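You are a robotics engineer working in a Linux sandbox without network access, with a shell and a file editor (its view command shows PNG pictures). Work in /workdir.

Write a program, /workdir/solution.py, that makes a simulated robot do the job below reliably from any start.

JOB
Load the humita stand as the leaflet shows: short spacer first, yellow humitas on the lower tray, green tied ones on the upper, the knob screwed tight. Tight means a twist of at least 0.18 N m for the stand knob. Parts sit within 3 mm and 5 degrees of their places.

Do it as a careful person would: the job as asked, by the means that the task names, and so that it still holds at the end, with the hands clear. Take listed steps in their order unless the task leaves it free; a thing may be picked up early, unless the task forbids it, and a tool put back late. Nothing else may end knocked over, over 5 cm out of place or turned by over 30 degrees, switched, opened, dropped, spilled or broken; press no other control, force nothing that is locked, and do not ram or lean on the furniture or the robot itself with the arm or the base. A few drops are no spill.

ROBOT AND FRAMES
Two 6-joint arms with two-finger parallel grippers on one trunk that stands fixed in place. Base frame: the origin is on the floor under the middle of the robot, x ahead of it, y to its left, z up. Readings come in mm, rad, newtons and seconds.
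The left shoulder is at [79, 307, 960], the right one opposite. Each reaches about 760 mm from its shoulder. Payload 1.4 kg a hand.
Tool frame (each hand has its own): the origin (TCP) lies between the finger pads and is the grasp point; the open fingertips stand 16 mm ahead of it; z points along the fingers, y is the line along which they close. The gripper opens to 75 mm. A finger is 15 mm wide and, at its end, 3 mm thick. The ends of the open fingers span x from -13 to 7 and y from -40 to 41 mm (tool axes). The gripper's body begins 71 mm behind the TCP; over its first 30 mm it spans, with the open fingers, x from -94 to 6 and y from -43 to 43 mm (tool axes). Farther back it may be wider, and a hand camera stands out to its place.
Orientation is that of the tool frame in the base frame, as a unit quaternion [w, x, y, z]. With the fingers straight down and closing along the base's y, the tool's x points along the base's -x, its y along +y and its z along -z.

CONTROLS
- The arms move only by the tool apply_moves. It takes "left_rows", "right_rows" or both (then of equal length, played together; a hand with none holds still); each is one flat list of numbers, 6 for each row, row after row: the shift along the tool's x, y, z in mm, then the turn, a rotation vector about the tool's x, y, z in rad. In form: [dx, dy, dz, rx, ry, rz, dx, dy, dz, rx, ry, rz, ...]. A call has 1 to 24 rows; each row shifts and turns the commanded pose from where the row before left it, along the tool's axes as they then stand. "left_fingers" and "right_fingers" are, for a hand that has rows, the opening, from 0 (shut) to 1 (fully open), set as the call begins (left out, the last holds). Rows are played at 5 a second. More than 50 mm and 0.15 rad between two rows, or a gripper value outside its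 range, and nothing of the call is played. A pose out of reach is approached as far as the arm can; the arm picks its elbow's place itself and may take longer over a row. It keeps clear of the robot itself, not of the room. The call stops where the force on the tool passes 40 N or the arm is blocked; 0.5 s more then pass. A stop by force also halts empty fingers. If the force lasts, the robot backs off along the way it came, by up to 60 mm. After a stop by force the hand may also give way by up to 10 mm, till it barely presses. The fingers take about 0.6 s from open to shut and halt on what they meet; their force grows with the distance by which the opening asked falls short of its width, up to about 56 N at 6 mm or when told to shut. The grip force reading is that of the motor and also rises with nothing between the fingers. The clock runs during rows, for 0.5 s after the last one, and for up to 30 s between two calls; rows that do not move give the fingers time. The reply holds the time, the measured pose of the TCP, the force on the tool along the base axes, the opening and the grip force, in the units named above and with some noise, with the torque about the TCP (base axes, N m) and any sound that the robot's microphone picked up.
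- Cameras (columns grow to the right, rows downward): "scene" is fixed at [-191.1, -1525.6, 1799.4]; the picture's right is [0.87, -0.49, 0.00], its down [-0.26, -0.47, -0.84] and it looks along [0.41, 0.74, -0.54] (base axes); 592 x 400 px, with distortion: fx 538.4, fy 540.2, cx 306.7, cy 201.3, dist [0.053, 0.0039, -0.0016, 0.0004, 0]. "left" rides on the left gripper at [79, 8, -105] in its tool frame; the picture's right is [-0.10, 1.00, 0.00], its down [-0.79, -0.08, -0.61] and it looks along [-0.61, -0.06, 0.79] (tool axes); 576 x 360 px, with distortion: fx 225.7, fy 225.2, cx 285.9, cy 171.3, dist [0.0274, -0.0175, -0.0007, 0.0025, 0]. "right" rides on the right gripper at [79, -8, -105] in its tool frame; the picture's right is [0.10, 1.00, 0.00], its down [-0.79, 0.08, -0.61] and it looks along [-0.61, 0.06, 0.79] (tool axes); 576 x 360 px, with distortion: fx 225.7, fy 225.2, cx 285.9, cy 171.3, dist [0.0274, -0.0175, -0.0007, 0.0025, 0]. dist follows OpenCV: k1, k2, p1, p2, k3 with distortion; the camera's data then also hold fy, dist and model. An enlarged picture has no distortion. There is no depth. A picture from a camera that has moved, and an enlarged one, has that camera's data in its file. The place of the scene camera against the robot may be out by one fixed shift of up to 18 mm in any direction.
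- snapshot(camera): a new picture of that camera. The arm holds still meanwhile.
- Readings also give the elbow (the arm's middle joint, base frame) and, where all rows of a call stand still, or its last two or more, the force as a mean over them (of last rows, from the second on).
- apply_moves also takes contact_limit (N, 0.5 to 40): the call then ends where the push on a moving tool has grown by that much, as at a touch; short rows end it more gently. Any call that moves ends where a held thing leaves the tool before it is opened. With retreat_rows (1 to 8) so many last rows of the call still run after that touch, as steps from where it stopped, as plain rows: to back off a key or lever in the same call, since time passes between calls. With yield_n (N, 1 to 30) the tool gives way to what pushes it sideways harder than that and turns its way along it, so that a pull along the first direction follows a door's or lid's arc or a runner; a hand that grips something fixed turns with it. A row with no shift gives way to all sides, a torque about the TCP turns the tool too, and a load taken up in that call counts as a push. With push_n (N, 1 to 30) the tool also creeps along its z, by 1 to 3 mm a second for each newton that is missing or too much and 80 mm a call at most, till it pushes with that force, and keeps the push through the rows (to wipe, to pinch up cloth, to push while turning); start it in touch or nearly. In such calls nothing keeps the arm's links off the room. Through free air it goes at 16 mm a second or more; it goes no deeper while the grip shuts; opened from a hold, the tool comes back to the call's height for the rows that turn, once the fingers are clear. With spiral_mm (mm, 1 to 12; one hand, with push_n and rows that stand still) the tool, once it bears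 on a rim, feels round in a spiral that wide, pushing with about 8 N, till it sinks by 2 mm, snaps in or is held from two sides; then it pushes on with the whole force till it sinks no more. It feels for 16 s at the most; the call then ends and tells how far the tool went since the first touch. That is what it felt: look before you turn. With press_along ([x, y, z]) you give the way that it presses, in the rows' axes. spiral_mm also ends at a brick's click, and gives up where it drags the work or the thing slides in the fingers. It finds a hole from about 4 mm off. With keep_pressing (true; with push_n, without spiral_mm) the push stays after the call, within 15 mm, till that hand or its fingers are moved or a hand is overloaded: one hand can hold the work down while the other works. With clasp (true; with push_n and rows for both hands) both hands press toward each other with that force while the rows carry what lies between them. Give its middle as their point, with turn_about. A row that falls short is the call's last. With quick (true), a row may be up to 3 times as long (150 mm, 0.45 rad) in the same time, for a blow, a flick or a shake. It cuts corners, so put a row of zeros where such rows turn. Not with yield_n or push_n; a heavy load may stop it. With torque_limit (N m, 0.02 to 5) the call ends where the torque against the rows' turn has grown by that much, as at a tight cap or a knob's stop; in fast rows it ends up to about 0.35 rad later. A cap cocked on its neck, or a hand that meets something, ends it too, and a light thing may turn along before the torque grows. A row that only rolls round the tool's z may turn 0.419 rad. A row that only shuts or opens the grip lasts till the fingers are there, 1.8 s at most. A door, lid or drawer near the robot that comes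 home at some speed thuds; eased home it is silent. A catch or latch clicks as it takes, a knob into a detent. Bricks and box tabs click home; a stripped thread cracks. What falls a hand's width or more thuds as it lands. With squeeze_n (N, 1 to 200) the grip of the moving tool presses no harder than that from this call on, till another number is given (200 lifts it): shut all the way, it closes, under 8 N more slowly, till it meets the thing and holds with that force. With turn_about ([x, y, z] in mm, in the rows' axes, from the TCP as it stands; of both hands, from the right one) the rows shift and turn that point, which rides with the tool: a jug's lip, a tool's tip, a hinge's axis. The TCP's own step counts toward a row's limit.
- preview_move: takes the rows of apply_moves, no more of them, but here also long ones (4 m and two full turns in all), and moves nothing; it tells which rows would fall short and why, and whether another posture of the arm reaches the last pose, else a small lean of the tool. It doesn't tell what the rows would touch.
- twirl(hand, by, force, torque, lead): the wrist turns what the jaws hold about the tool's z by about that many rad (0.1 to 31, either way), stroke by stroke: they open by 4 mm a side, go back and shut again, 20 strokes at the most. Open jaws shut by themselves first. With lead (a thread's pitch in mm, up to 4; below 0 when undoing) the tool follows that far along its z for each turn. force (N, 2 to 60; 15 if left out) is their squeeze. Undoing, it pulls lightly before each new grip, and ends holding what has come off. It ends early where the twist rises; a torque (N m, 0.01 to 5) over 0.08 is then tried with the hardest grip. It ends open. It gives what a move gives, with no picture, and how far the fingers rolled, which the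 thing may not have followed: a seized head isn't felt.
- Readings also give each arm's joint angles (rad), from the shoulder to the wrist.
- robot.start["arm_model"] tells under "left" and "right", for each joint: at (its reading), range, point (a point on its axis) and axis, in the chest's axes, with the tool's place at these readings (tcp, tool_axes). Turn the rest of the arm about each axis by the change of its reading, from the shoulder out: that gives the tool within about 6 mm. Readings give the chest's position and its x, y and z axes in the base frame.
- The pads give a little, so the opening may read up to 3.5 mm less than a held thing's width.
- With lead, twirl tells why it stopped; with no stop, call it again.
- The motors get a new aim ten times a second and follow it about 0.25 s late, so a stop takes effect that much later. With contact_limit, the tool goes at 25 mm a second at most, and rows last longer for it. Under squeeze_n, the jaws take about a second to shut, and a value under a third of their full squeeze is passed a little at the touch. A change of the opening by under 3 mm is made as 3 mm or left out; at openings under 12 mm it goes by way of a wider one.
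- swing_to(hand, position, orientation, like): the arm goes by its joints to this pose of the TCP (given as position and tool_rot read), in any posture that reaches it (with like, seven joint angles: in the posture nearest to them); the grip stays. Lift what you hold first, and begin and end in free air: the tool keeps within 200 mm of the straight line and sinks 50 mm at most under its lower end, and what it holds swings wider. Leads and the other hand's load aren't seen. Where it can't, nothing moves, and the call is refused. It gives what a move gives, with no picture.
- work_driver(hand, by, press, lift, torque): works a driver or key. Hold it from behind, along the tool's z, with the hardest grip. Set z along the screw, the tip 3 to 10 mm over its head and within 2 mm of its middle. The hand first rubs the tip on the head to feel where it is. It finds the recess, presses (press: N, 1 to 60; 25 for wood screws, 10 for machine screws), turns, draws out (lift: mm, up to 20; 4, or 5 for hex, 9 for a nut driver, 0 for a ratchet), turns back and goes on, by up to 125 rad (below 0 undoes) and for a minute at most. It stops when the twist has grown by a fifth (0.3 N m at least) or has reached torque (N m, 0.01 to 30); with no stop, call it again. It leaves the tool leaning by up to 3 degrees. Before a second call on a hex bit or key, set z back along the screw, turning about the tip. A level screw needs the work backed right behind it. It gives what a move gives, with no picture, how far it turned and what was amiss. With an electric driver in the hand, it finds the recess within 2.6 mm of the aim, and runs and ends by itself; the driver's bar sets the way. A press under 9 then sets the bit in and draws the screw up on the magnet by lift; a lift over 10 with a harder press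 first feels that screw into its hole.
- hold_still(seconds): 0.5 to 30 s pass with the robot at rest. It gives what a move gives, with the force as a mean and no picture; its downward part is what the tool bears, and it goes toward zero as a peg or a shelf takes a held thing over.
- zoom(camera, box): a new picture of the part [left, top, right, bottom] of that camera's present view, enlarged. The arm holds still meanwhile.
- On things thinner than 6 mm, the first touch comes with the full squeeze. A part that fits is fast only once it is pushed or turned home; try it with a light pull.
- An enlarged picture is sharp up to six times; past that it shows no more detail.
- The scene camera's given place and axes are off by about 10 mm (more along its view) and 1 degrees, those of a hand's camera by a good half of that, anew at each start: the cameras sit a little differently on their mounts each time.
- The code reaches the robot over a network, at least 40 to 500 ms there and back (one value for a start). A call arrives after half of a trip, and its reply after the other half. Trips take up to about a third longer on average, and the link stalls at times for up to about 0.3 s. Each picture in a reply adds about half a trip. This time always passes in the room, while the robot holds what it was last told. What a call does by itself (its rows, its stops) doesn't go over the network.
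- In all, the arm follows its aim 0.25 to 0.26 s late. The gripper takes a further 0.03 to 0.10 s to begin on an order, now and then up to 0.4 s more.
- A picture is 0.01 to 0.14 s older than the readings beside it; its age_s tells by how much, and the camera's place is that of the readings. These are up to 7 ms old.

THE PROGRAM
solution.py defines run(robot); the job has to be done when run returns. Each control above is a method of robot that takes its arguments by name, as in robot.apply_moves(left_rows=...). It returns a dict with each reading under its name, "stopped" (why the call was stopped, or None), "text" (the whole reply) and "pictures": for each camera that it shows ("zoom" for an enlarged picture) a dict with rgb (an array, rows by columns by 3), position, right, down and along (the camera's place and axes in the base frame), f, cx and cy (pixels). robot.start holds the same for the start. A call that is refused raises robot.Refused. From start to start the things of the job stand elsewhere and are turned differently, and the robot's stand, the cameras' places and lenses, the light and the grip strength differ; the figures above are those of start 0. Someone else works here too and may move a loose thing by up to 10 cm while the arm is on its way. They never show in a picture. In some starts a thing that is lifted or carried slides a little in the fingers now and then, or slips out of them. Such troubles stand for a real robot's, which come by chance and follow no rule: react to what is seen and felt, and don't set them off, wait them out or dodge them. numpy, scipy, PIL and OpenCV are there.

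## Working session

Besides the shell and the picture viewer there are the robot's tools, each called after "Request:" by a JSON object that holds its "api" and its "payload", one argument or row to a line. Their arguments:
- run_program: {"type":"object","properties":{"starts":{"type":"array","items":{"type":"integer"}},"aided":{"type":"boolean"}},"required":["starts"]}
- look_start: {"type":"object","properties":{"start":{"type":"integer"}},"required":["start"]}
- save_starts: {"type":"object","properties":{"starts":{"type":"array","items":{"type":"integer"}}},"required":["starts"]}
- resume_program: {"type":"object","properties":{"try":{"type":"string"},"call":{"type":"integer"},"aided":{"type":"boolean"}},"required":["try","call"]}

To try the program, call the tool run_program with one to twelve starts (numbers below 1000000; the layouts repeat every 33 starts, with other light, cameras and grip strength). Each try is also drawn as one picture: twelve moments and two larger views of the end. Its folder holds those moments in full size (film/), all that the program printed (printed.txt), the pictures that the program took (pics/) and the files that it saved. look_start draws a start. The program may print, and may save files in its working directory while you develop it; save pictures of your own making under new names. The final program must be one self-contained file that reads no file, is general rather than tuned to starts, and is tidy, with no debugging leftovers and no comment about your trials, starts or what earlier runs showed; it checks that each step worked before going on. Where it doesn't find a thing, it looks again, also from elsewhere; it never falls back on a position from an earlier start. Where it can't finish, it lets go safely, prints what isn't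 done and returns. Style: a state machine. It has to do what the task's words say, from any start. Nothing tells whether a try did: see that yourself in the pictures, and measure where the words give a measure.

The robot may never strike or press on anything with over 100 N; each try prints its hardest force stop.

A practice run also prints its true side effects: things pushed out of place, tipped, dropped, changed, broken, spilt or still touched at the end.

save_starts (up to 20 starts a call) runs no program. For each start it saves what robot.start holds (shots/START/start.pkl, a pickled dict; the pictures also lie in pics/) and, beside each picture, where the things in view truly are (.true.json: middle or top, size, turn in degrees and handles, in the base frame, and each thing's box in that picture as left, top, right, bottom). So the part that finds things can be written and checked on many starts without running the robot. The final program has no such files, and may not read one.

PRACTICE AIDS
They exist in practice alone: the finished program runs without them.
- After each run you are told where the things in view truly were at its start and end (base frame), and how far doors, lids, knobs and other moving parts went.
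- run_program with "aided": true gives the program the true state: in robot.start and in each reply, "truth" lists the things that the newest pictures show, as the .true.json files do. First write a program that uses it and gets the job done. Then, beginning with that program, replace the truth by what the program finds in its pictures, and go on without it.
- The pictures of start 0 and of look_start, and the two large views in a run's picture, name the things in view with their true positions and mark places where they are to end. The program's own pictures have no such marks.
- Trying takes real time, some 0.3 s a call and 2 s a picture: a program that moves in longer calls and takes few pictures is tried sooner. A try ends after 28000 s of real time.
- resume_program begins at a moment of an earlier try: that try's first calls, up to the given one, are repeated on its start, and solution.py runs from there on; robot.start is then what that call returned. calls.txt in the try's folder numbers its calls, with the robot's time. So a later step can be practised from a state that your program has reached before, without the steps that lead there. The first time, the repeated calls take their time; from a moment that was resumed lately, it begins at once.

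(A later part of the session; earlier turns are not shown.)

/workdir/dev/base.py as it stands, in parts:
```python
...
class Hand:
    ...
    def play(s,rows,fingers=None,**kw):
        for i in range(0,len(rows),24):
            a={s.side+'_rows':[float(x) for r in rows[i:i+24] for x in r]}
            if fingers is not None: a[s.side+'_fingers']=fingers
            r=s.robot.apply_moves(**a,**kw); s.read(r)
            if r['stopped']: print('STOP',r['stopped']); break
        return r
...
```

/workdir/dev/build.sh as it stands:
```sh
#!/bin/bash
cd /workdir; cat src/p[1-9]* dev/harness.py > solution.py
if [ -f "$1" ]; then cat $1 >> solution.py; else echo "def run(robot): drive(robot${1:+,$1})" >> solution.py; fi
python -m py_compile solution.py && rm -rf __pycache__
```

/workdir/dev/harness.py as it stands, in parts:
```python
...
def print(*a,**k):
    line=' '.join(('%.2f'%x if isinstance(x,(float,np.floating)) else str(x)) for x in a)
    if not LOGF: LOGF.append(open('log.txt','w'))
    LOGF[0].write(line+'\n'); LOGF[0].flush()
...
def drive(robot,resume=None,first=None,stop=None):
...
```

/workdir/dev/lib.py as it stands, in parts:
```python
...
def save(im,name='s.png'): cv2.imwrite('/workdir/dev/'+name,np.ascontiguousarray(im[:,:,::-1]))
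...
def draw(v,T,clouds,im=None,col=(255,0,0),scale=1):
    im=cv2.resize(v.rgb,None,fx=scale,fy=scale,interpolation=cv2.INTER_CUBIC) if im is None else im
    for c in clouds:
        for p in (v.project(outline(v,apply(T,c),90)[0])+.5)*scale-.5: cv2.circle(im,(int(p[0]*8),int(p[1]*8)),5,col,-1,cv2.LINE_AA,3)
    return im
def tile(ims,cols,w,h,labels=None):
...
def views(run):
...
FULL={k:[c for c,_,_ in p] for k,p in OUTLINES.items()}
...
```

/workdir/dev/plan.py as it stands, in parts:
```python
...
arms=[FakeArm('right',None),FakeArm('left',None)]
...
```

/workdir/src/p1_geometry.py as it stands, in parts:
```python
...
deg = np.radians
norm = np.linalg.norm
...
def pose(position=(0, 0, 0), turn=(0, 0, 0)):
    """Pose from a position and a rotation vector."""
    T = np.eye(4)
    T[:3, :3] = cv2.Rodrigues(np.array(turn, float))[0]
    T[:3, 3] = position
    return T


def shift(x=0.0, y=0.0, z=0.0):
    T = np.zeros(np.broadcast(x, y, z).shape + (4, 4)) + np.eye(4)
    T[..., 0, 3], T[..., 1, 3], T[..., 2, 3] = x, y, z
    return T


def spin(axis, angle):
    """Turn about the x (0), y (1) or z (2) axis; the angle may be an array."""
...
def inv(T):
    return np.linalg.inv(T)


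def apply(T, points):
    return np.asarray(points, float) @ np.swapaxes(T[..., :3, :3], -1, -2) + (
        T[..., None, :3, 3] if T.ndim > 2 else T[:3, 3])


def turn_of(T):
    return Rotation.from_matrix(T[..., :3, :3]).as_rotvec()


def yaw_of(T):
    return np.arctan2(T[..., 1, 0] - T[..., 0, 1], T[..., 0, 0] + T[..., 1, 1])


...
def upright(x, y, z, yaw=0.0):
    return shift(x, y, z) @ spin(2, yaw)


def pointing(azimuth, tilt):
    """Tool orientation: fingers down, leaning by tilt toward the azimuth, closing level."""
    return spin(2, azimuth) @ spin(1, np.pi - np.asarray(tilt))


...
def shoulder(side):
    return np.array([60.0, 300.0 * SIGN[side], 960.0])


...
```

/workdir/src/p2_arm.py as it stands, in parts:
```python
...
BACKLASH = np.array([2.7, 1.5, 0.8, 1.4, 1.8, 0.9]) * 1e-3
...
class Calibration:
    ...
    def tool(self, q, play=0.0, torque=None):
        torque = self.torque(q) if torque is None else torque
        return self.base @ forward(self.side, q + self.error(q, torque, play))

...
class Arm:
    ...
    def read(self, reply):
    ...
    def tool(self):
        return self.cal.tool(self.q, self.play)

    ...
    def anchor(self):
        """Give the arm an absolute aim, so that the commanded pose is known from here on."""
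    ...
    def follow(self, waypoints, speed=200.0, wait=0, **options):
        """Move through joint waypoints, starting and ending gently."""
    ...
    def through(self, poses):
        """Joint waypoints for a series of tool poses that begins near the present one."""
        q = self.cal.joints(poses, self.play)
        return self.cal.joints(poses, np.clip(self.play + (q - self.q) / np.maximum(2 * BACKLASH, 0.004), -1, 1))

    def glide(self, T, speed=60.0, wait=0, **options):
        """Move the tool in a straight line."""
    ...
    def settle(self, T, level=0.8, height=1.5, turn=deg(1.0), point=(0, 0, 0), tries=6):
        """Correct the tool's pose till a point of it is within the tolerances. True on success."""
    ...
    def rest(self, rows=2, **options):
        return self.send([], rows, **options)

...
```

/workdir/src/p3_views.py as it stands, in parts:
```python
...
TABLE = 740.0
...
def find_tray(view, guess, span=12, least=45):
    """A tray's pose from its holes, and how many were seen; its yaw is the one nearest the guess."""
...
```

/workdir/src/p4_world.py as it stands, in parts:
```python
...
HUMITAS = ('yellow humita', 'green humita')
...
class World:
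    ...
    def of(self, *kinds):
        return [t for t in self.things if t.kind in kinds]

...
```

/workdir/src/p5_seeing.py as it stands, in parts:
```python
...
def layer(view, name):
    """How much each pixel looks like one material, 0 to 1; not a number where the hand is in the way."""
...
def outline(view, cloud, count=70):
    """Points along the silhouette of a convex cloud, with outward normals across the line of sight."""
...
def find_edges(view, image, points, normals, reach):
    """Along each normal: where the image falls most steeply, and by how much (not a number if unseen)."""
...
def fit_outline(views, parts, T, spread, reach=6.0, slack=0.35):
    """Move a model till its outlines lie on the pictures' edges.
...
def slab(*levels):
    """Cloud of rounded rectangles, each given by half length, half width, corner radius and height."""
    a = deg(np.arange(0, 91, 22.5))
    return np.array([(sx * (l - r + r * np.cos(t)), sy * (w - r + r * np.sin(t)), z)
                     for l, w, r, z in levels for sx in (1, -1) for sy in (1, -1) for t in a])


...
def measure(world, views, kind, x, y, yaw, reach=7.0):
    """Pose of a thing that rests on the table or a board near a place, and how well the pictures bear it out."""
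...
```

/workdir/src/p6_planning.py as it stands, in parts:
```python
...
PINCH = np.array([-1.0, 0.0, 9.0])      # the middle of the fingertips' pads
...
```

View /workdir/dev/s.png

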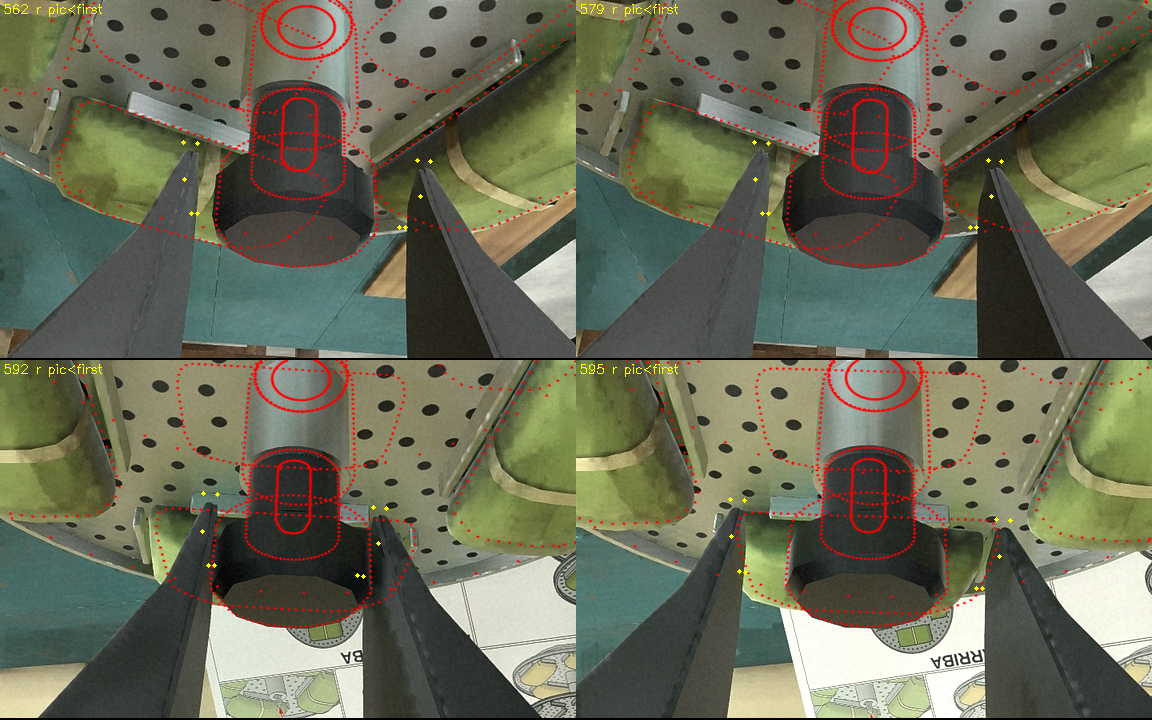

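```bash
cd /workdir; cat > dev/x.py <<'EOF'
def knob_grasp(azimuth,tilt):
    return shift(z=15+7*np.cos(tilt)+8*np.sin(tilt))@pointing(azimuth,tilt)@shift(*-PINCH)
def tr(robot):
    r=robot.snapshot(camera='scene')
    print('     ',' | '.join('%s %s %s %s'%(t['name'].split()[0][:2]+t['name'].split()[-1][:2],','.join('%g'%c for c in t['centre']),'%g'%t['yaw'],t.get('tilt') or '') for t in r['truth'] if 'board' not in t['name'] and 'leaf' not in t['name']))
def first(job):
    W=job.world; H=job.hands; foot,=W.of('foot'); knob,=W.of('knob'); arm=job.arms[0]; tilt=deg(25)
    arm.read(arm.robot.first); arm.anchored=False; arm.anchor()
    G=knob_grasp(0,tilt); z=TABLE+132.3
    K=upright(*foot.xy,z)
    def where(tag):
        P=arm.tool@inv(G)
        print(tag,P[:3,3]-(*foot.xy,TABLE),'yaw %.1f'%(np.degrees(yaw_of(P))),'w',arm.width,'F',arm.force,'M',(arm.moment*100),'lag',arm.lag*1000,arm.reply['stopped'] or '')
        return P
    arm.glide(K@spin(2,deg(94))@G,wait=1); arm.settle(K@spin(2,deg(94))@G); where('start')
    arm.rest(1,opening=0,squeeze_n=20); tr(arm.robot)
    arm.follow(arm.through(K@spin(2,deg(np.arange(90,33,-4)))@G),200); where('turn'); tr(arm.robot)
    for a in np.arange(30,-46,-4):
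        arm.follow(arm.through(K@spin(2,deg([a]))@G),100,wait=1); where('step %d'%a); tr(arm.robot)
    arm.rest(2,opening=56); tr(arm.robot)
    arm.glide(shift(z=40)@arm.tool)
def run(robot): drive(robot,'023_start22/end_0520.pkl',first)
EOF
dev/build.sh dev/x.py
```

```text
(no output)
```

Request:
{"api": "resume_program", "payload": {
  "try": "024_start22",
  "call": 579,
  "aided": true
}}

```text
start 22: the program ran to its end; ended at 1176 s after 47 calls; force stops 0; side effects: none; picture: runs/025_start22/film.png
truly, at the start (base frame, mm): steamer stand foot middle [548.0, -72.0, 813.0], turned 150.0 degrees; short spacer middle [254.0, -23.0, 751.0], turned 80.0 degrees; steamer tray middle [527.0, 245.0, 755.0], turned -94.0 degrees; cheese humita middle [295.0, 71.0, 758.0], turned -159.0 degrees; cheese humita middle [312.0, 156.0, 758.0], turned -4.0 degrees; cheese humita middle [266.0, 251.0, 758.0], turned -79.0 degrees; cheese humita middle [353.0, 452.0, 752.0], turned 68.0 degrees; long spacer middle [416.0, 0.0, 758.0], turned 42.0 degrees; steamer tray middle [536.0, -333.0, 755.0], turned -89.0 degrees; sweet humita middle [346.0, -123.0, 758.0], turned -64.0 degrees; sweet humita middle [349.0, -256.0, 758.0], turned -160.0 degrees; sweet humita middle [304.0, -515.0, 752.0], turned 12.0 degrees; sweet humita middle [286.0, -374.0, 758.0], turned 73.0 degrees; stand knob middle [431.0, 75.0, 756.0], turned -166.0 degrees; cheese humita board middle [312.0, 195.0, 743.0], turned -90.0 degrees; sweet humita board middle [333.0, -270.0, 743.0], turned -91.0 degrees
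truly, at the end (base frame, mm): steamer tray middle [510.0, -124.0, 791.0], turned -114.0 degrees; cheese humita middle [479.0, -192.0, 791.0], turned 156.0 degrees; cheese humita middle [577.0, -153.0, 791.0], turned -114.0 degrees; steamer tray middle [511.0, -123.0, 857.0], turned -24.0 degrees; sweet humita middle [440.0, -92.0, 857.0], turned -114.0 degrees; sweet humita middle [579.0, -153.0, 857.0], turned -115.0 degrees; sweet humita middle [540.0, -55.0, 857.0], turned -23.0 degrees; sweet humita middle [479.0, -191.0, 857.0], turned 157.0 degrees; stand knob middle [510.0, -123.0, 888.0], turned -165.0 degrees; sweet humita board middle [333.0, -270.0, 743.0], turned -91.0 degrees; leaflet middle [823.0, -78.0, 873.0], turned -79.0 degrees; cheese humita board middle [312.0, 195.0, 743.0], turned -90.0 degrees
```

```bash
cd /workdir; cat $(ls -d runs/* | tail -1)/log.txt | sed 's/stfo/F/;s/chhu/c/g;s/swhu/s/g;s/sttr/T/g;s/,791//g;s/,857//g'
```

```text
start [ -0.1  -0.5 132.4] yaw 94.0 w 49.80 F [-11.5  -2.9  -2.3] M [-4. -9.  2.] lag [ -1.4  30.6 -24.   16.4 -14.3   0.1] 
      T 510,-124 -113  | c 480,-192 156  | c 578,-153 -113  | T 511,-123 -23  | s 439,-93 -113  | s 580,-152 -114  | s 539,-55 -23  | s 480,-191 157  | stkn 510,-123,889 -63 
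turn [ -0.7  -0.4 131.3] yaw 35.0 w 34.90 F [7.1 1.1 0.6] M [4. 2. 8.] lag [  5.6 -24.6  14.5 -15.8  15.7  27.9] 
      T 510,-124 -113  | c 480,-192 156  | c 578,-153 -113  | T 511,-123 -23  | s 439,-93 -113  | s 580,-152 -114  | s 539,-55 -23  | s 480,-191 157  | stkn 510,-123,888 -122 
step 30 [ -0.7  -0.3 131.4] yaw 30.4 w 34.90 F [9.5 2.5 0.8] M [-1. 16. 10.] lag [  5.  -20.3   6.8  -7.6  11.5  17.4] 
      T 510,-124 -113  | c 480,-192 156  | c 578,-153 -113  | T 511,-123 -23  | s 439,-93 -113  | s 580,-152 -114  | s 539,-55 -23  | s 480,-191 157  | stkn 510,-123,888 -126 
step 26 [ -0.6  -0.4 131.5] yaw 26.7 w 34.90 F [3.5 1.  0. ] M [ 1.  2. 14.] lag [  5.5 -21.6 -18.5  -7.6  13.4  22.6] 
      T 510,-124 -113  | c 479,-192 156  | c 578,-153 -114  | T 511,-123 -23  | s 439,-93 -113  | s 580,-152 -114  | s 539,-55 -23  | s 480,-191 157  | stkn 510,-123,888 -130 
step 22 [ -0.3  -0.3 131.6] yaw 22.7 w 34.90 F [ 1.9  0.2 -2. ] M [-5.  9. 15.] lag [  4.9 -21.6 -17.5  -5.7  12.3  22.6] 
      T 510,-124 -113  | c 479,-192 156  | c 578,-153 -114  | T 511,-123 -23  | s 439,-93 -113  | s 580,-152 -114  | s 539,-55 -23  | s 480,-191 157  | stkn 510,-123,888 -134 
step 18 [ -0.2  -0.4 131.7] yaw 18.8 w 34.90 F [ 0.4 -0.4 -3. ] M [ 1.  3. 18.] lag [  5.7 -21.6 -18.3  14.6  14.5  24.6] 
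      T 510,-124 -113  | c 479,-192 156  | c 578,-153 -114  | T 511,-123 -23  | s 439,-93 -113  | s 580,-152 -114  | s 539,-55 -23  | s 480,-191 157  | stkn 510,-123,888 -138 
step 14 [  0.1  -0.2 131.8] yaw 15.2 w 34.90 F [-9.  -5.2  0.2] M [ 6. -8. 25.] lag [  6.4  20.8 -15.   13.9  18.1  31.8] 
      T 510,-124 -113  | c 479,-192 156  | c 578,-153 -114  | T 511,-123 -23  | s 439,-93 -113  | s 580,-152 -114  | s 539,-55 -23  | s 480,-191 157  | stkn 510,-123,888 -141 
step 10 [  0.1  -0.  131.9] yaw 10.9 w 34.90 F [-6.5 -3.9  0.2] M [ 9.  1. 30.] lag [  6.   22.2 -15.   14.2  16.8  26.1] 
      T 510,-124 -113  | c 479,-192 156  | c 578,-153 -114  | T 511,-123 -23  | s 439,-93 -113  | s 580,-152 -114  | s 539,-55 -23  | s 480,-191 157  | stkn 510,-123,888 -145 
step 6 [  0.2   0.1 131.7] yaw 7.6 w 34.90 F [-8.  -5.  -0.1] M [ 11. -14.  31.] lag [  5.8  23.6 -18.3  18.7  19.6  37.8] 
      T 510,-124 -113  | c 479,-192 156  | c 578,-153 -114  | T 511,-123 -23  | s 439,-93 -113  | s 580,-152 -114  | s 539,-55 -23  | s 480,-191 157  | stkn 510,-123,888 -149 
step 2 [  0.   -0.  131.8] yaw 3.8 w 34.90 F [-4.7 -4.2  0.4] M [ 3.  2. 38.] lag [  6.4  21.8 -14.   15.8  21.8  41.9] 
      T 510,-124 -113  | c 479,-192 156  | c 578,-153 -114  | T 511,-123 -23  | s 439,-93 -113  | s 580,-152 -114  | s 539,-55 -23  | s 480,-191 157  | stkn 510,-123,888 -152 
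step -2 [ -0.4   0.1 131.7] yaw -0.3 w 34.90 F [-7.6 -4.8  0.2] M [ 5. -5. 36.] lag [  7.   22.9 -16.1  16.4  23.8  38.3] 
      T 510,-124 -113  | c 479,-192 156  | c 578,-153 -114  | T 511,-123 -23  | s 439,-92 -113  | s 580,-152 -114  | s 539,-55 -23  | s 479,-191 157  | stkn 510,-123,888 -155 
step -6 [  0.    0.  131.6] yaw -4.5 w 34.90 F [-7.9 -4.5  0.2] M [ 7. -2. 31.] lag [  5.3  21.4 -15.7  16.4  19.4  36.5] 
      T 510,-124 -113  | c 479,-192 156  | c 578,-153 -114  | T 511,-123 -23  | s 439,-92 -113  | s 580,-152 -114  | s 539,-55 -23  | s 479,-191 157  | stkn 510,-123,888 -155 
step -10 [ -1.    0.2 131.5] yaw -8.3 w 34.80 F [-7.3 -5.8  0.1] M [ 4. -1. 36.] lag [  4.3  26.9 -25.7  22.5  18.6  39.2] 
      T 510,-124 -113  | c 479,-192 156  | c 578,-153 -114  | T 511,-123 -23  | s 439,-92 -113  | s 580,-152 -114  | s 539,-55 -23  | s 479,-191 157  | stkn 510,-123,888 -155 
step -14 [ -1.2   0.3 131.6] yaw -11.9 w 34.80 F [-8.5 -5.6  0.1] M [ 6.  0. 42.] lag [  3.9  29.  -27.1  24.2  23.1  46.6] 
      T 510,-124 -113  | c 479,-192 156  | c 578,-153 -114  | T 511,-123 -23  | s 439,-92 -113  | s 580,-152 -115  | s 539,-55 -23  | s 479,-191 157  | stkn 510,-123,888 -157 
step -18 [ -1.6   0.8 131.6] yaw -15.6 w 34.80 F [-7.5 -5.1  0.5] M [10.  5. 46.] lag [  4.   24.3 -17.6  15.6  26.9  50.8] 
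      T 510,-124 -113  | c 479,-192 156  | c 578,-153 -114  | T 511,-123 -23  | s 440,-92 -113  | s 580,-152 -115  | s 540,-55 -23  | s 479,-191 157  | stkn 510,-123,888 -160 
step -22 [ -1.5   0.6 131.6] yaw -19.3 w 34.90 F [-7.4 -4.3  0.2] M [ 8.  1. 49.] lag [  3.   26.2 -21.4  20.   24.1  55.8] 
      T 510,-124 -113  | c 479,-192 156  | c 578,-153 -114  | T 511,-123 -24  | s 440,-92 -113  | s 580,-153 -115  | s 540,-55 -23  | s 479,-191 157  | stkn 510,-123,888 -162 
step -26 [ -1.2   0.8 131.6] yaw -23.4 w 34.90 F [-8.1 -5.7 -0.2] M [ 3.  4. 50.] lag [  3.3  33.9 -35.2  33.2  23.1  54.4] 
      T 510,-124 -113  | c 479,-192 156  | c 578,-153 -114  | T 511,-123 -24  | s 440,-92 -113  | s 579,-153 -115  | s 540,-55 -23  | s 479,-191 157  | stkn 510,-123,888 -164 
step -30 [ -0.6   0.4 131.3] yaw -27.6 w 34.90 F [-5.1 -4.2  0.1] M [ 6.  5. 45.] lag [  4.4  29.3 -27.9  28.4  20.2  52.9] 
      T 510,-124 -114  | c 479,-192 156  | c 578,-153 -114  | T 511,-123 -24  | s 440,-92 -114  | s 579,-153 -115  | s 540,-55 -23  | s 479,-191 157  | stkn 510,-123,888 -164 
step -34 [  0.1   0.4 131.7] yaw -31.7 w 34.90 F [-7.8 -6.9  0.7] M [ 9.  5. 47.] lag [  5.6  22.3 -13.5  18.6  21.   51.9] 
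      T 510,-124 -114  | c 479,-192 156  | c 577,-153 -114  | T 511,-123 -24  | s 440,-92 -114  | s 579,-153 -115  | s 540,-55 -23  | s 479,-191 157  | stkn 510,-123,888 -165 
step -38 [  1.    0.1 131.6] yaw -36.5 w 34.90 F [-8.6 -7.  -1.5] M [16. -3. 33.] lag [  5.7  28.  -24.2  28.3  17.7  39.7] 
      T 510,-124 -114  | c 479,-192 156  | c 577,-153 -114  | T 511,-123 -24  | s 440,-92 -114  | s 579,-153 -115  | s 540,-55 -23  | s 479,-191 157  | stkn 510,-123,888 -165 
step -42 [  0.1   0.6 131.7] yaw -40.5 w 34.80 F [-9.6 -5.5  0.4] M [ 9.  6. 34.] lag [ 2.5 19.4 -7.9 11.9 13.7 36.1] 
      T 510,-124 -114  | c 479,-192 156  | c 577,-153 -114  | T 511,-123 -24  | s 440,-92 -114  | s 579,-153 -115  | s 540,-55 -23  | s 479,-191 157  | stkn 510,-123,888 -165 
      T 510,-124 -114  | c 479,-192 156  | c 577,-153 -114  | T 511,-123 -24  | s 440,-92 -114  | s 579,-153 -115  | s 540,-55 -23  | s 479,-191 157  | stkn 510,-123,888 -165 
#### end call 567 t=1176
```

```bash
cd /workdir; cat > dev/a22.py <<'EOF'
exec(open('/workdir/dev/lib.py').read())
from scipy.sparse import lil_matrix
V=[v for r in ('021','022') for v in views(r)]
groups=[]
for i,v in enumerate(V):
    if v.who[0]=='inspect' and v.who[1]=='lift' and v.held[0] in HUMITAS:
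        kind=v.held[0]; hov,loc=V[i-1],V[i-2]
        H=v.tool@inv(v.held[1]); t=min(hov.world.of(kind),key=lambda t:norm(t.xy-H[:2,3]))
        groups.append((kind,loc,hov,v,V[i+1],t.pose,v.held[1]))
Z=[0,1.5,4,8,13,18,22,24,25]
old=np.array([(40, 13.5, 8, 0), (45, 20, 6.5, 3), (45, 22.3, 8, 9), (42, 21, 11.5, 17), (35.5, 17.8, 17, 22),(16, 4, 4, 25)])
P0=np.array([[np.interp(z,old[:,3],old[:,k]) for k in range(3)] for z in Z]); P=P0.copy()
shape=lambda P: slab(*[(l,w,min(max(r,1),w),z) for (l,w,r),z in zip(P,Z)])
items=[]
for kind,loc,hov,a,b,T,G in groups:
    for v in (loc,hov): items.append([v,kind,T.copy(),[10,10,.5,.02,.02,.3]])
    for v in (a,b): items.append([v,kind,v.tool@inv(G),[3,1,2,.02,.05,.02]])
for it in range(4):
    obs=[]
    for item in items:
        v,kind,T0,spread=item[:4]
        T,bo,vis=fit_outline([v],[(shape(P),kind,1)],T0,spread,5)
        pts,n=outline(v,apply(T,shape(P)),120); off,fall=find_edges(v,layer(v,kind),pts,n,2.5)
        ok=np.nan_to_num(fall)>.3
        obs.append((n[ok],((pts+off[:,None]*n)*n).sum(1)[ok],T0,np.array(spread),np.r_[(inv(T0)@T)[:3,3],turn_of(inv(T0)@T)],bo,vis))
    def res(x):
        S=shape(x[:P.size].reshape(P.shape)); out=[(x[:P.size]-P0.ravel())/6]
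        for k,(n,d,T0,sp,_,_,_) in enumerate(obs):
            y=x[P.size+6*k:][:6]; r=((apply(T0@pose(y[:3],y[3:]),S)@n.T).max(0)-d)/.4
            out+=[np.sign(r)*np.sqrt(np.log1p(r*r))/2,y/sp]
        Sx=x[:P.size].reshape(P.shape); out.append([(Sx[:,0].max()-45)/.1,(Sx[:,1].max()-22.1)/.1])
        return np.concatenate(out)
    x0=np.r_[P.ravel(),np.concatenate([o[4] for o in obs])]
    r0=res(x0); sp=lil_matrix((len(r0),len(x0))); sp[:,:P.size]=1; at=P.size
    for k,o in enumerate(obs): m=len(o[1])+6; sp[at:at+m,P.size+6*k:P.size+6*k+6]=1; at+=m
    f=least_squares(res,x0,jac_sparsity=sp,x_scale=np.r_[np.ones(P.size),np.tile([1,1,1,.02,.02,.02],len(obs))],max_nfev=25); P=f.x[:P.size].reshape(P.shape)
    print(it,(r0**2).sum(),2*f.cost)
print(np.c_[P,Z].round(1).tolist())
for item,o in zip(items,obs): print(item[0].n,item[0].who[:2],o[4][:3],np.degrees(o[4][3:]),'%.2f %.2f'%o[5:])
EOF
python dev/a22.py
```

```text
0 633.9143384477032 361.2260690872441
1 397.2906099645736 326.6297550717468
2 343.5482292335357 303.8713262594587
3 324.4113996120387 294.66369759821083
[[42.2, 13.5, 8.0, 0.0], [44.9, 17.1, 6.4, 1.5], [45.0, 19.9, 6.1, 4.0], [44.2, 21.9, 12.1, 8.0], [43.4, 20.5, 4.4, 13.0], [40.8, 21.2, 12.6, 18.0], [35.8, 18.4, 13.7, 22.0], [22.5, 8.6, 8.3, 24.0], [16.7, 3.7, 4.1, 25.0]]
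196 ['locate', 'take'] [-0.22  0.24 -0.18] [0.31 0.1  0.23] 1.00 0.80
198 ['take', 'load'] [-1.15  3.57 -0.1 ] [-0.09 -0.1   0.26] 0.89 1.00
208 ['inspect', 'lift'] [ 0.27  0.31 -0.06] [-0.05 -0.74 -0.25] 0.80 0.71
211 ['inspect', 'put'] [-0.12  0.07  0.3 ] [-0.08 -0.81 -0.23] 0.98 0.70
227 ['locate', 'take'] [ 0.06  0.2  -0.1 ] [ 0.15 -0.02 -0.13] 1.00 1.00
229 ['take', 'load'] [-1.    1.12  0.24] [ 0.01 -0.25  0.14] 1.00 1.00
235 ['inspect', 'lift'] [-0.29 -0.24  0.4 ] [-0.04 -0.24 -0.06] 1.00 0.70
238 ['inspect', 'put'] [-0.41 -0.14  0.22] [ 0.1  -0.03  0.03] 1.00 0.70
250 ['locate', 'take'] [ 0.1  -0.19 -0.04] [ 0.1  -0.   -0.01] 1.00 1.00
252 ['take', 'load'] [-0.88 -0.82  0.28] [ 0.14 -0.25 -0.5 ] 1.00 1.00
256 ['inspect', 'lift'] [-1.52  0.1   0.72] [-0.05 -0.5  -0.01] 1.00 0.64
259 ['inspect', 'put'] [-0.67  0.27 -0.22] [-0.09 -0.96 -0.37] 1.00 0.63
271 ['locate', 'take'] [-0.08 -0.28 -0.01] [-0.1  -0.01  0.12] 1.00 1.00
273 ['take', 'load'] [-1.53 -0.31  0.21] [ 0.22 -0.36 -0.65] 1.00 1.00
277 ['inspect', 'lift'] [-2.1  -0.    0.18] [ 0.11 -0.41 -0.22] 1.00 0.66
279 ['inspect', 'put'] [-1.91 -0.    0.23] [-0.04 -0.34 -0.36] 0.98 0.67
341 ['locate', 'take'] [0.17 0.25 0.02] [-0.04 -0.2   0.32] 0.99 1.00
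343 ['take', 'load'] [-0.54  0.08  0.2 ] [ 0.09 -0.29 -0.05] 1.00 1.00
347 ['inspect', 'lift'] [-0.17 -0.02  0.36] [-0.13 -0.52 -0.14] 1.00 0.71
350 ['inspect', 'put'] [-0.29 -0.02  0.41] [ 0.   -0.85 -0.09] 1.00 0.71
362 ['locate', 'take'] [ 0.09  0.27 -0.  ] [ 0.27 -0.15  0.04] 1.00 1.00
364 ['take', 'load'] [-2.34 -0.68  0.2 ] [ 0.08 -0.24  0.07] 1.00 1.00
368 ['inspect', 'lift'] [-1.55 -0.04  0.01] [-0.05 -0.55 -0.11] 1.00 0.71
371 ['inspect', 'put'] [-1.4   0.   -0.15] [-0.03 -0.45 -0.05] 1.00 0.67
384 ['locate', 'take'] [0.   0.46 0.01] [ 0.1   0.21 -0.12] 1.00 1.00
386 ['take', 'load'] [ 0.01 -0.43  0.01] [-0.18 -0.58 -0.04] 1.00 1.00
390 ['inspect', 'lift'] [-0.32  0.26 -0.68] [-0.05 -0.19  0.07] 0.82 0.63
392 ['inspect', 'put'] [1.05 0.19 1.4 ] [-0.05  0.27  0.08] 1.00 0.59
408 ['locate', 'take'] [-0.02  0.37  0.2 ] [ 0.19  0.35 -0.34] 0.97 1.00
410 ['take', 'load'] [ 4.5  -0.06 -0.39] [ 0.2  -0.49 -0.62] 0.91 1.00
420 ['inspect', 'lift'] [ 1.02 -0.11 -0.7 ] [ 0.1   1.88 -0.06] 0.95 0.59
423 ['inspect', 'put'] [ 0.59 -0.02 -0.85] [0.18 1.52 0.05] 0.63 0.59
```

```bash
cd /workdir; cat > dev/a23.py <<'EOF'
exec(open('/workdir/dev/lib.py').read())
V=views('023'); ims=[]
for v in V:
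    if v.n in (439,441):
        k,=v.world.of('knob'); T,bo=measure(v.world,[v],'knob',*k.xy,0); print(v.n,T[:3,3],bo,k.pose[:3,3],v.q,v.play)
        ims+=[draw(v,T,FULL['knob']),(np.nan_to_num(layer(v,'black'))*255).astype('u1')]
V=views('021')
for v in V:
    if v.n in (196,198):
        k=min(v.world.of('yellow humita'),key=lambda t:norm(t.xy-(258,252))); T,bo=measure(v.world,[v],k.kind,*k.xy,yaw_of(k.pose)); print(v.n,T[:3,3],bo,k.pose[:3,3],v.q,v.play)
        ims+=[draw(v,T,FULL[k.kind]),(np.nan_to_num(layer(v,k.kind))*255).astype('u1')]
save(tile(ims,4,360,225))
EOF
python dev/a23.py
```

```text
439 [427.86  76.44 739.73] 0.8842105263157894 [427.07  77.26 739.78] [ 0.81  0.92  1.08  0.81  0.02 -0.03] [ 0.98  0.69 -0.31  0.71  0.96  0.79]
441 [424.87  79.39 739.69] 0.8712871287128713 [427.64  76.29 739.74] [ 0.78  0.95  1.17  0.64  0.02 -0.03] [-1.    0.7   1.   -1.    0.75 -0.83]
196 [261.78 253.79 745.81] 1.0 [257.82 252.18 744.69] [ 1.23  1.12  0.65  0.93  0.01 -0.03] [ 0.86  0.29  0.56 -1.   -1.   -1.  ]
198 [257.95 253.46 745.61] 0.927536231884058 [261.79 253.71 745.85] [ 1.14  1.12  0.86  0.68 -0.31 -0.55] [-1.    0.89  1.   -1.   -1.   -1.  ]
```

View /workdir/dev/s.png

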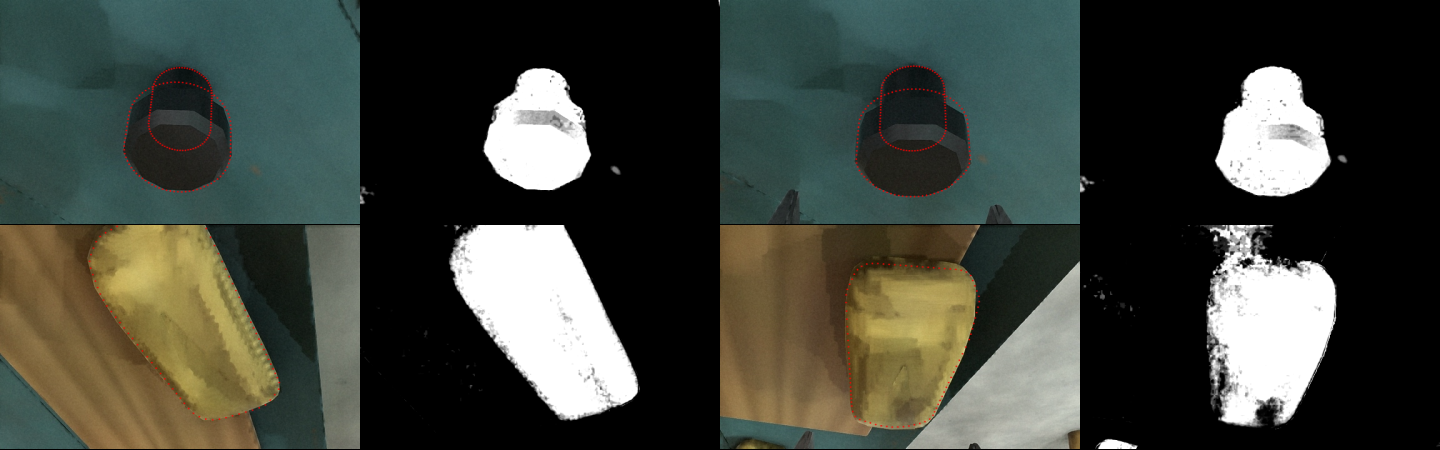

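```bash
cd /workdir; cat > dev/a24.py <<'EOF'
exec(open('/workdir/dev/lib.py').read())
for r in ('016_start12','018','021','022','023'):
  V=views(r)
  for i,v in enumerate(V):
    if v.who[0]=='take' and V[i-1].who[0]=='locate':
        a=V[i-1]; t=min([t for t in v.world.things if t.kind!='board' and not t.fitted],key=lambda t:norm(t.xy-v.tool[:2,3]))
        if t.kind=='foot': continue
        if t.kind=='tray': A,B=[find_tray(x,t.pose,24,25)[0] for x in (a,v)]
        else: A,B=[measure(v.world,[x],t.kind,*t.xy,yaw_of(t.pose))[0] for x in (a,v)]
        if A is None or B is None: continue
        rad=t.xy-shoulder(v.arm.side)[:2]; R=norm(rad); rad/=R; d=(B-A)[:2,3]
        print(r[:3],v.n,v.arm.side[0],t.kind[:6],'rad %.1f tan %.1f (%.1f mrad)'%(d@rad,np.cross(rad,d),np.cross(rad,d)/R*1000),'play',a.play[[0,4,5]],v.play[[0,4,5]],'dq',(v.q-a.q)[[0,4,5]],(BACKLASH+v.arm.cal.part['backlash'])*1000)
EOF
python dev/a24.py 2>&1 | grep -v Deprec | grep -v print
```

```text
016 148 r short  rad 2.4 tan 0.5 (0.9 mrad) play [-1.    1.    0.82] [0.98 1.   1.  ] dq [0.01 0.11 0.11] [2.65 1.75 0.6  1.23 1.74 0.82]
018 141 r short  rad -0.9 tan 0.1 (0.4 mrad) play [0.86 0.91 0.36] [-1. -1. -1.] dq [-0.06 -0.08 -0.1 ] [3.06 1.35 0.7  1.61 1.91 0.86]
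018 168 l tray rad -1.0 tan 0.7 (1.6 mrad) play [0.75 0.82 0.59] [1.   0.9  0.94] dq [0.05 0.18 0.19] [3.01 1.82 0.78 0.93 2.02 1.04]
018 198 r yellow rad -0.9 tan 2.1 (4.8 mrad) play [ 1. -1. -1.] [1. 1. 1.] dq [0.04 0.32 0.61] [3.06 1.35 0.7  1.61 1.91 0.86]
021 198 r yellow rad -1.6 tan 3.5 (5.9 mrad) play [ 0.86 -1.   -1.  ] [-1. -1. -1.] dq [-0.09 -0.32 -0.52] [3.06 1.35 0.7  1.61 1.91 0.86]
021 229 l yellow rad -1.8 tan 0.1 (0.2 mrad) play [ 1.   -1.    0.66] [-1. -1. -1.] dq [-0.1  -0.36 -0.74] [3.01 1.82 0.78 0.93 2.02 1.04]
021 252 r yellow rad -1.2 tan 0.1 (0.3 mrad) play [ 1.   -0.96 -1.  ] [-1.    0.68  0.99] dq [-0.04  0.1   0.58] [3.06 1.35 0.7  1.61 1.91 0.86]
021 273 r yellow rad -0.7 tan 1.1 (2.2 mrad) play [ 0.84 -1.   -1.  ] [1. 1. 1.] dq [0.01 0.32 1.13] [3.06 1.35 0.7  1.61 1.91 0.86]
021 292 r long s rad -0.8 tan 2.6 (5.6 mrad) play [0.99 1.   0.89] [-1.    0.81  0.86] dq [-0.02  0.07  0.15] [3.06 1.35 0.7  1.61 1.91 0.86]
021 317 r tray rad -0.5 tan -0.6 (-1.3 mrad) play [-1.    0.9   0.54] [1.   0.87 0.87] dq [0.02 0.13 0.14] [3.06 1.35 0.7  1.61 1.91 0.86]
022 317 r tray rad -0.6 tan -1.3 (-2.6 mrad) play [-1.    0.99  1.  ] [1.   1.   0.97] dq [0.02 0.13 0.13] [3.06 1.35 0.7  1.61 1.91 0.86]
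022 343 r green  rad -0.8 tan -0.1 (-0.4 mrad) play [-1.    0.76  1.  ] [-1.   -1.   -0.97] dq [-0.08 -0.15 -0.24] [3.06 1.35 0.7  1.61 1.91 0.86]
022 364 r green  rad -1.3 tan -2.7 (-8.5 mrad) play [-0.97  1.    0.86] [-1. -1. -1.] dq [-0.21 -0.54 -1.04] [3.06 1.35 0.7  1.61 1.91 0.86]
022 386 r green  rad 0.5 tan 0.2 (0.9 mrad) play [-0.55  1.    1.  ] [-0.72  0.97  1.  ] dq [-0.16  0.07  1.39] [3.06 1.35 0.7  1.61 1.91 0.86]
022 410 l green  rad -4.0 tan 1.7 (3.3 mrad) play [-1.   -1.    0.49] [0.73 0.53 0.69] dq [0.03 0.1  0.1 ] [3.01 1.82 0.78 0.93 2.02 1.04]
023 441 r knob rad 0.0 tan 4.2 (8.0 mrad) play [0.98 0.96 0.79] [-1.    0.75 -0.83] dq [-0.04  0.   -0.  ] [3.06 1.35 0.7  1.61 1.91 0.86]
```

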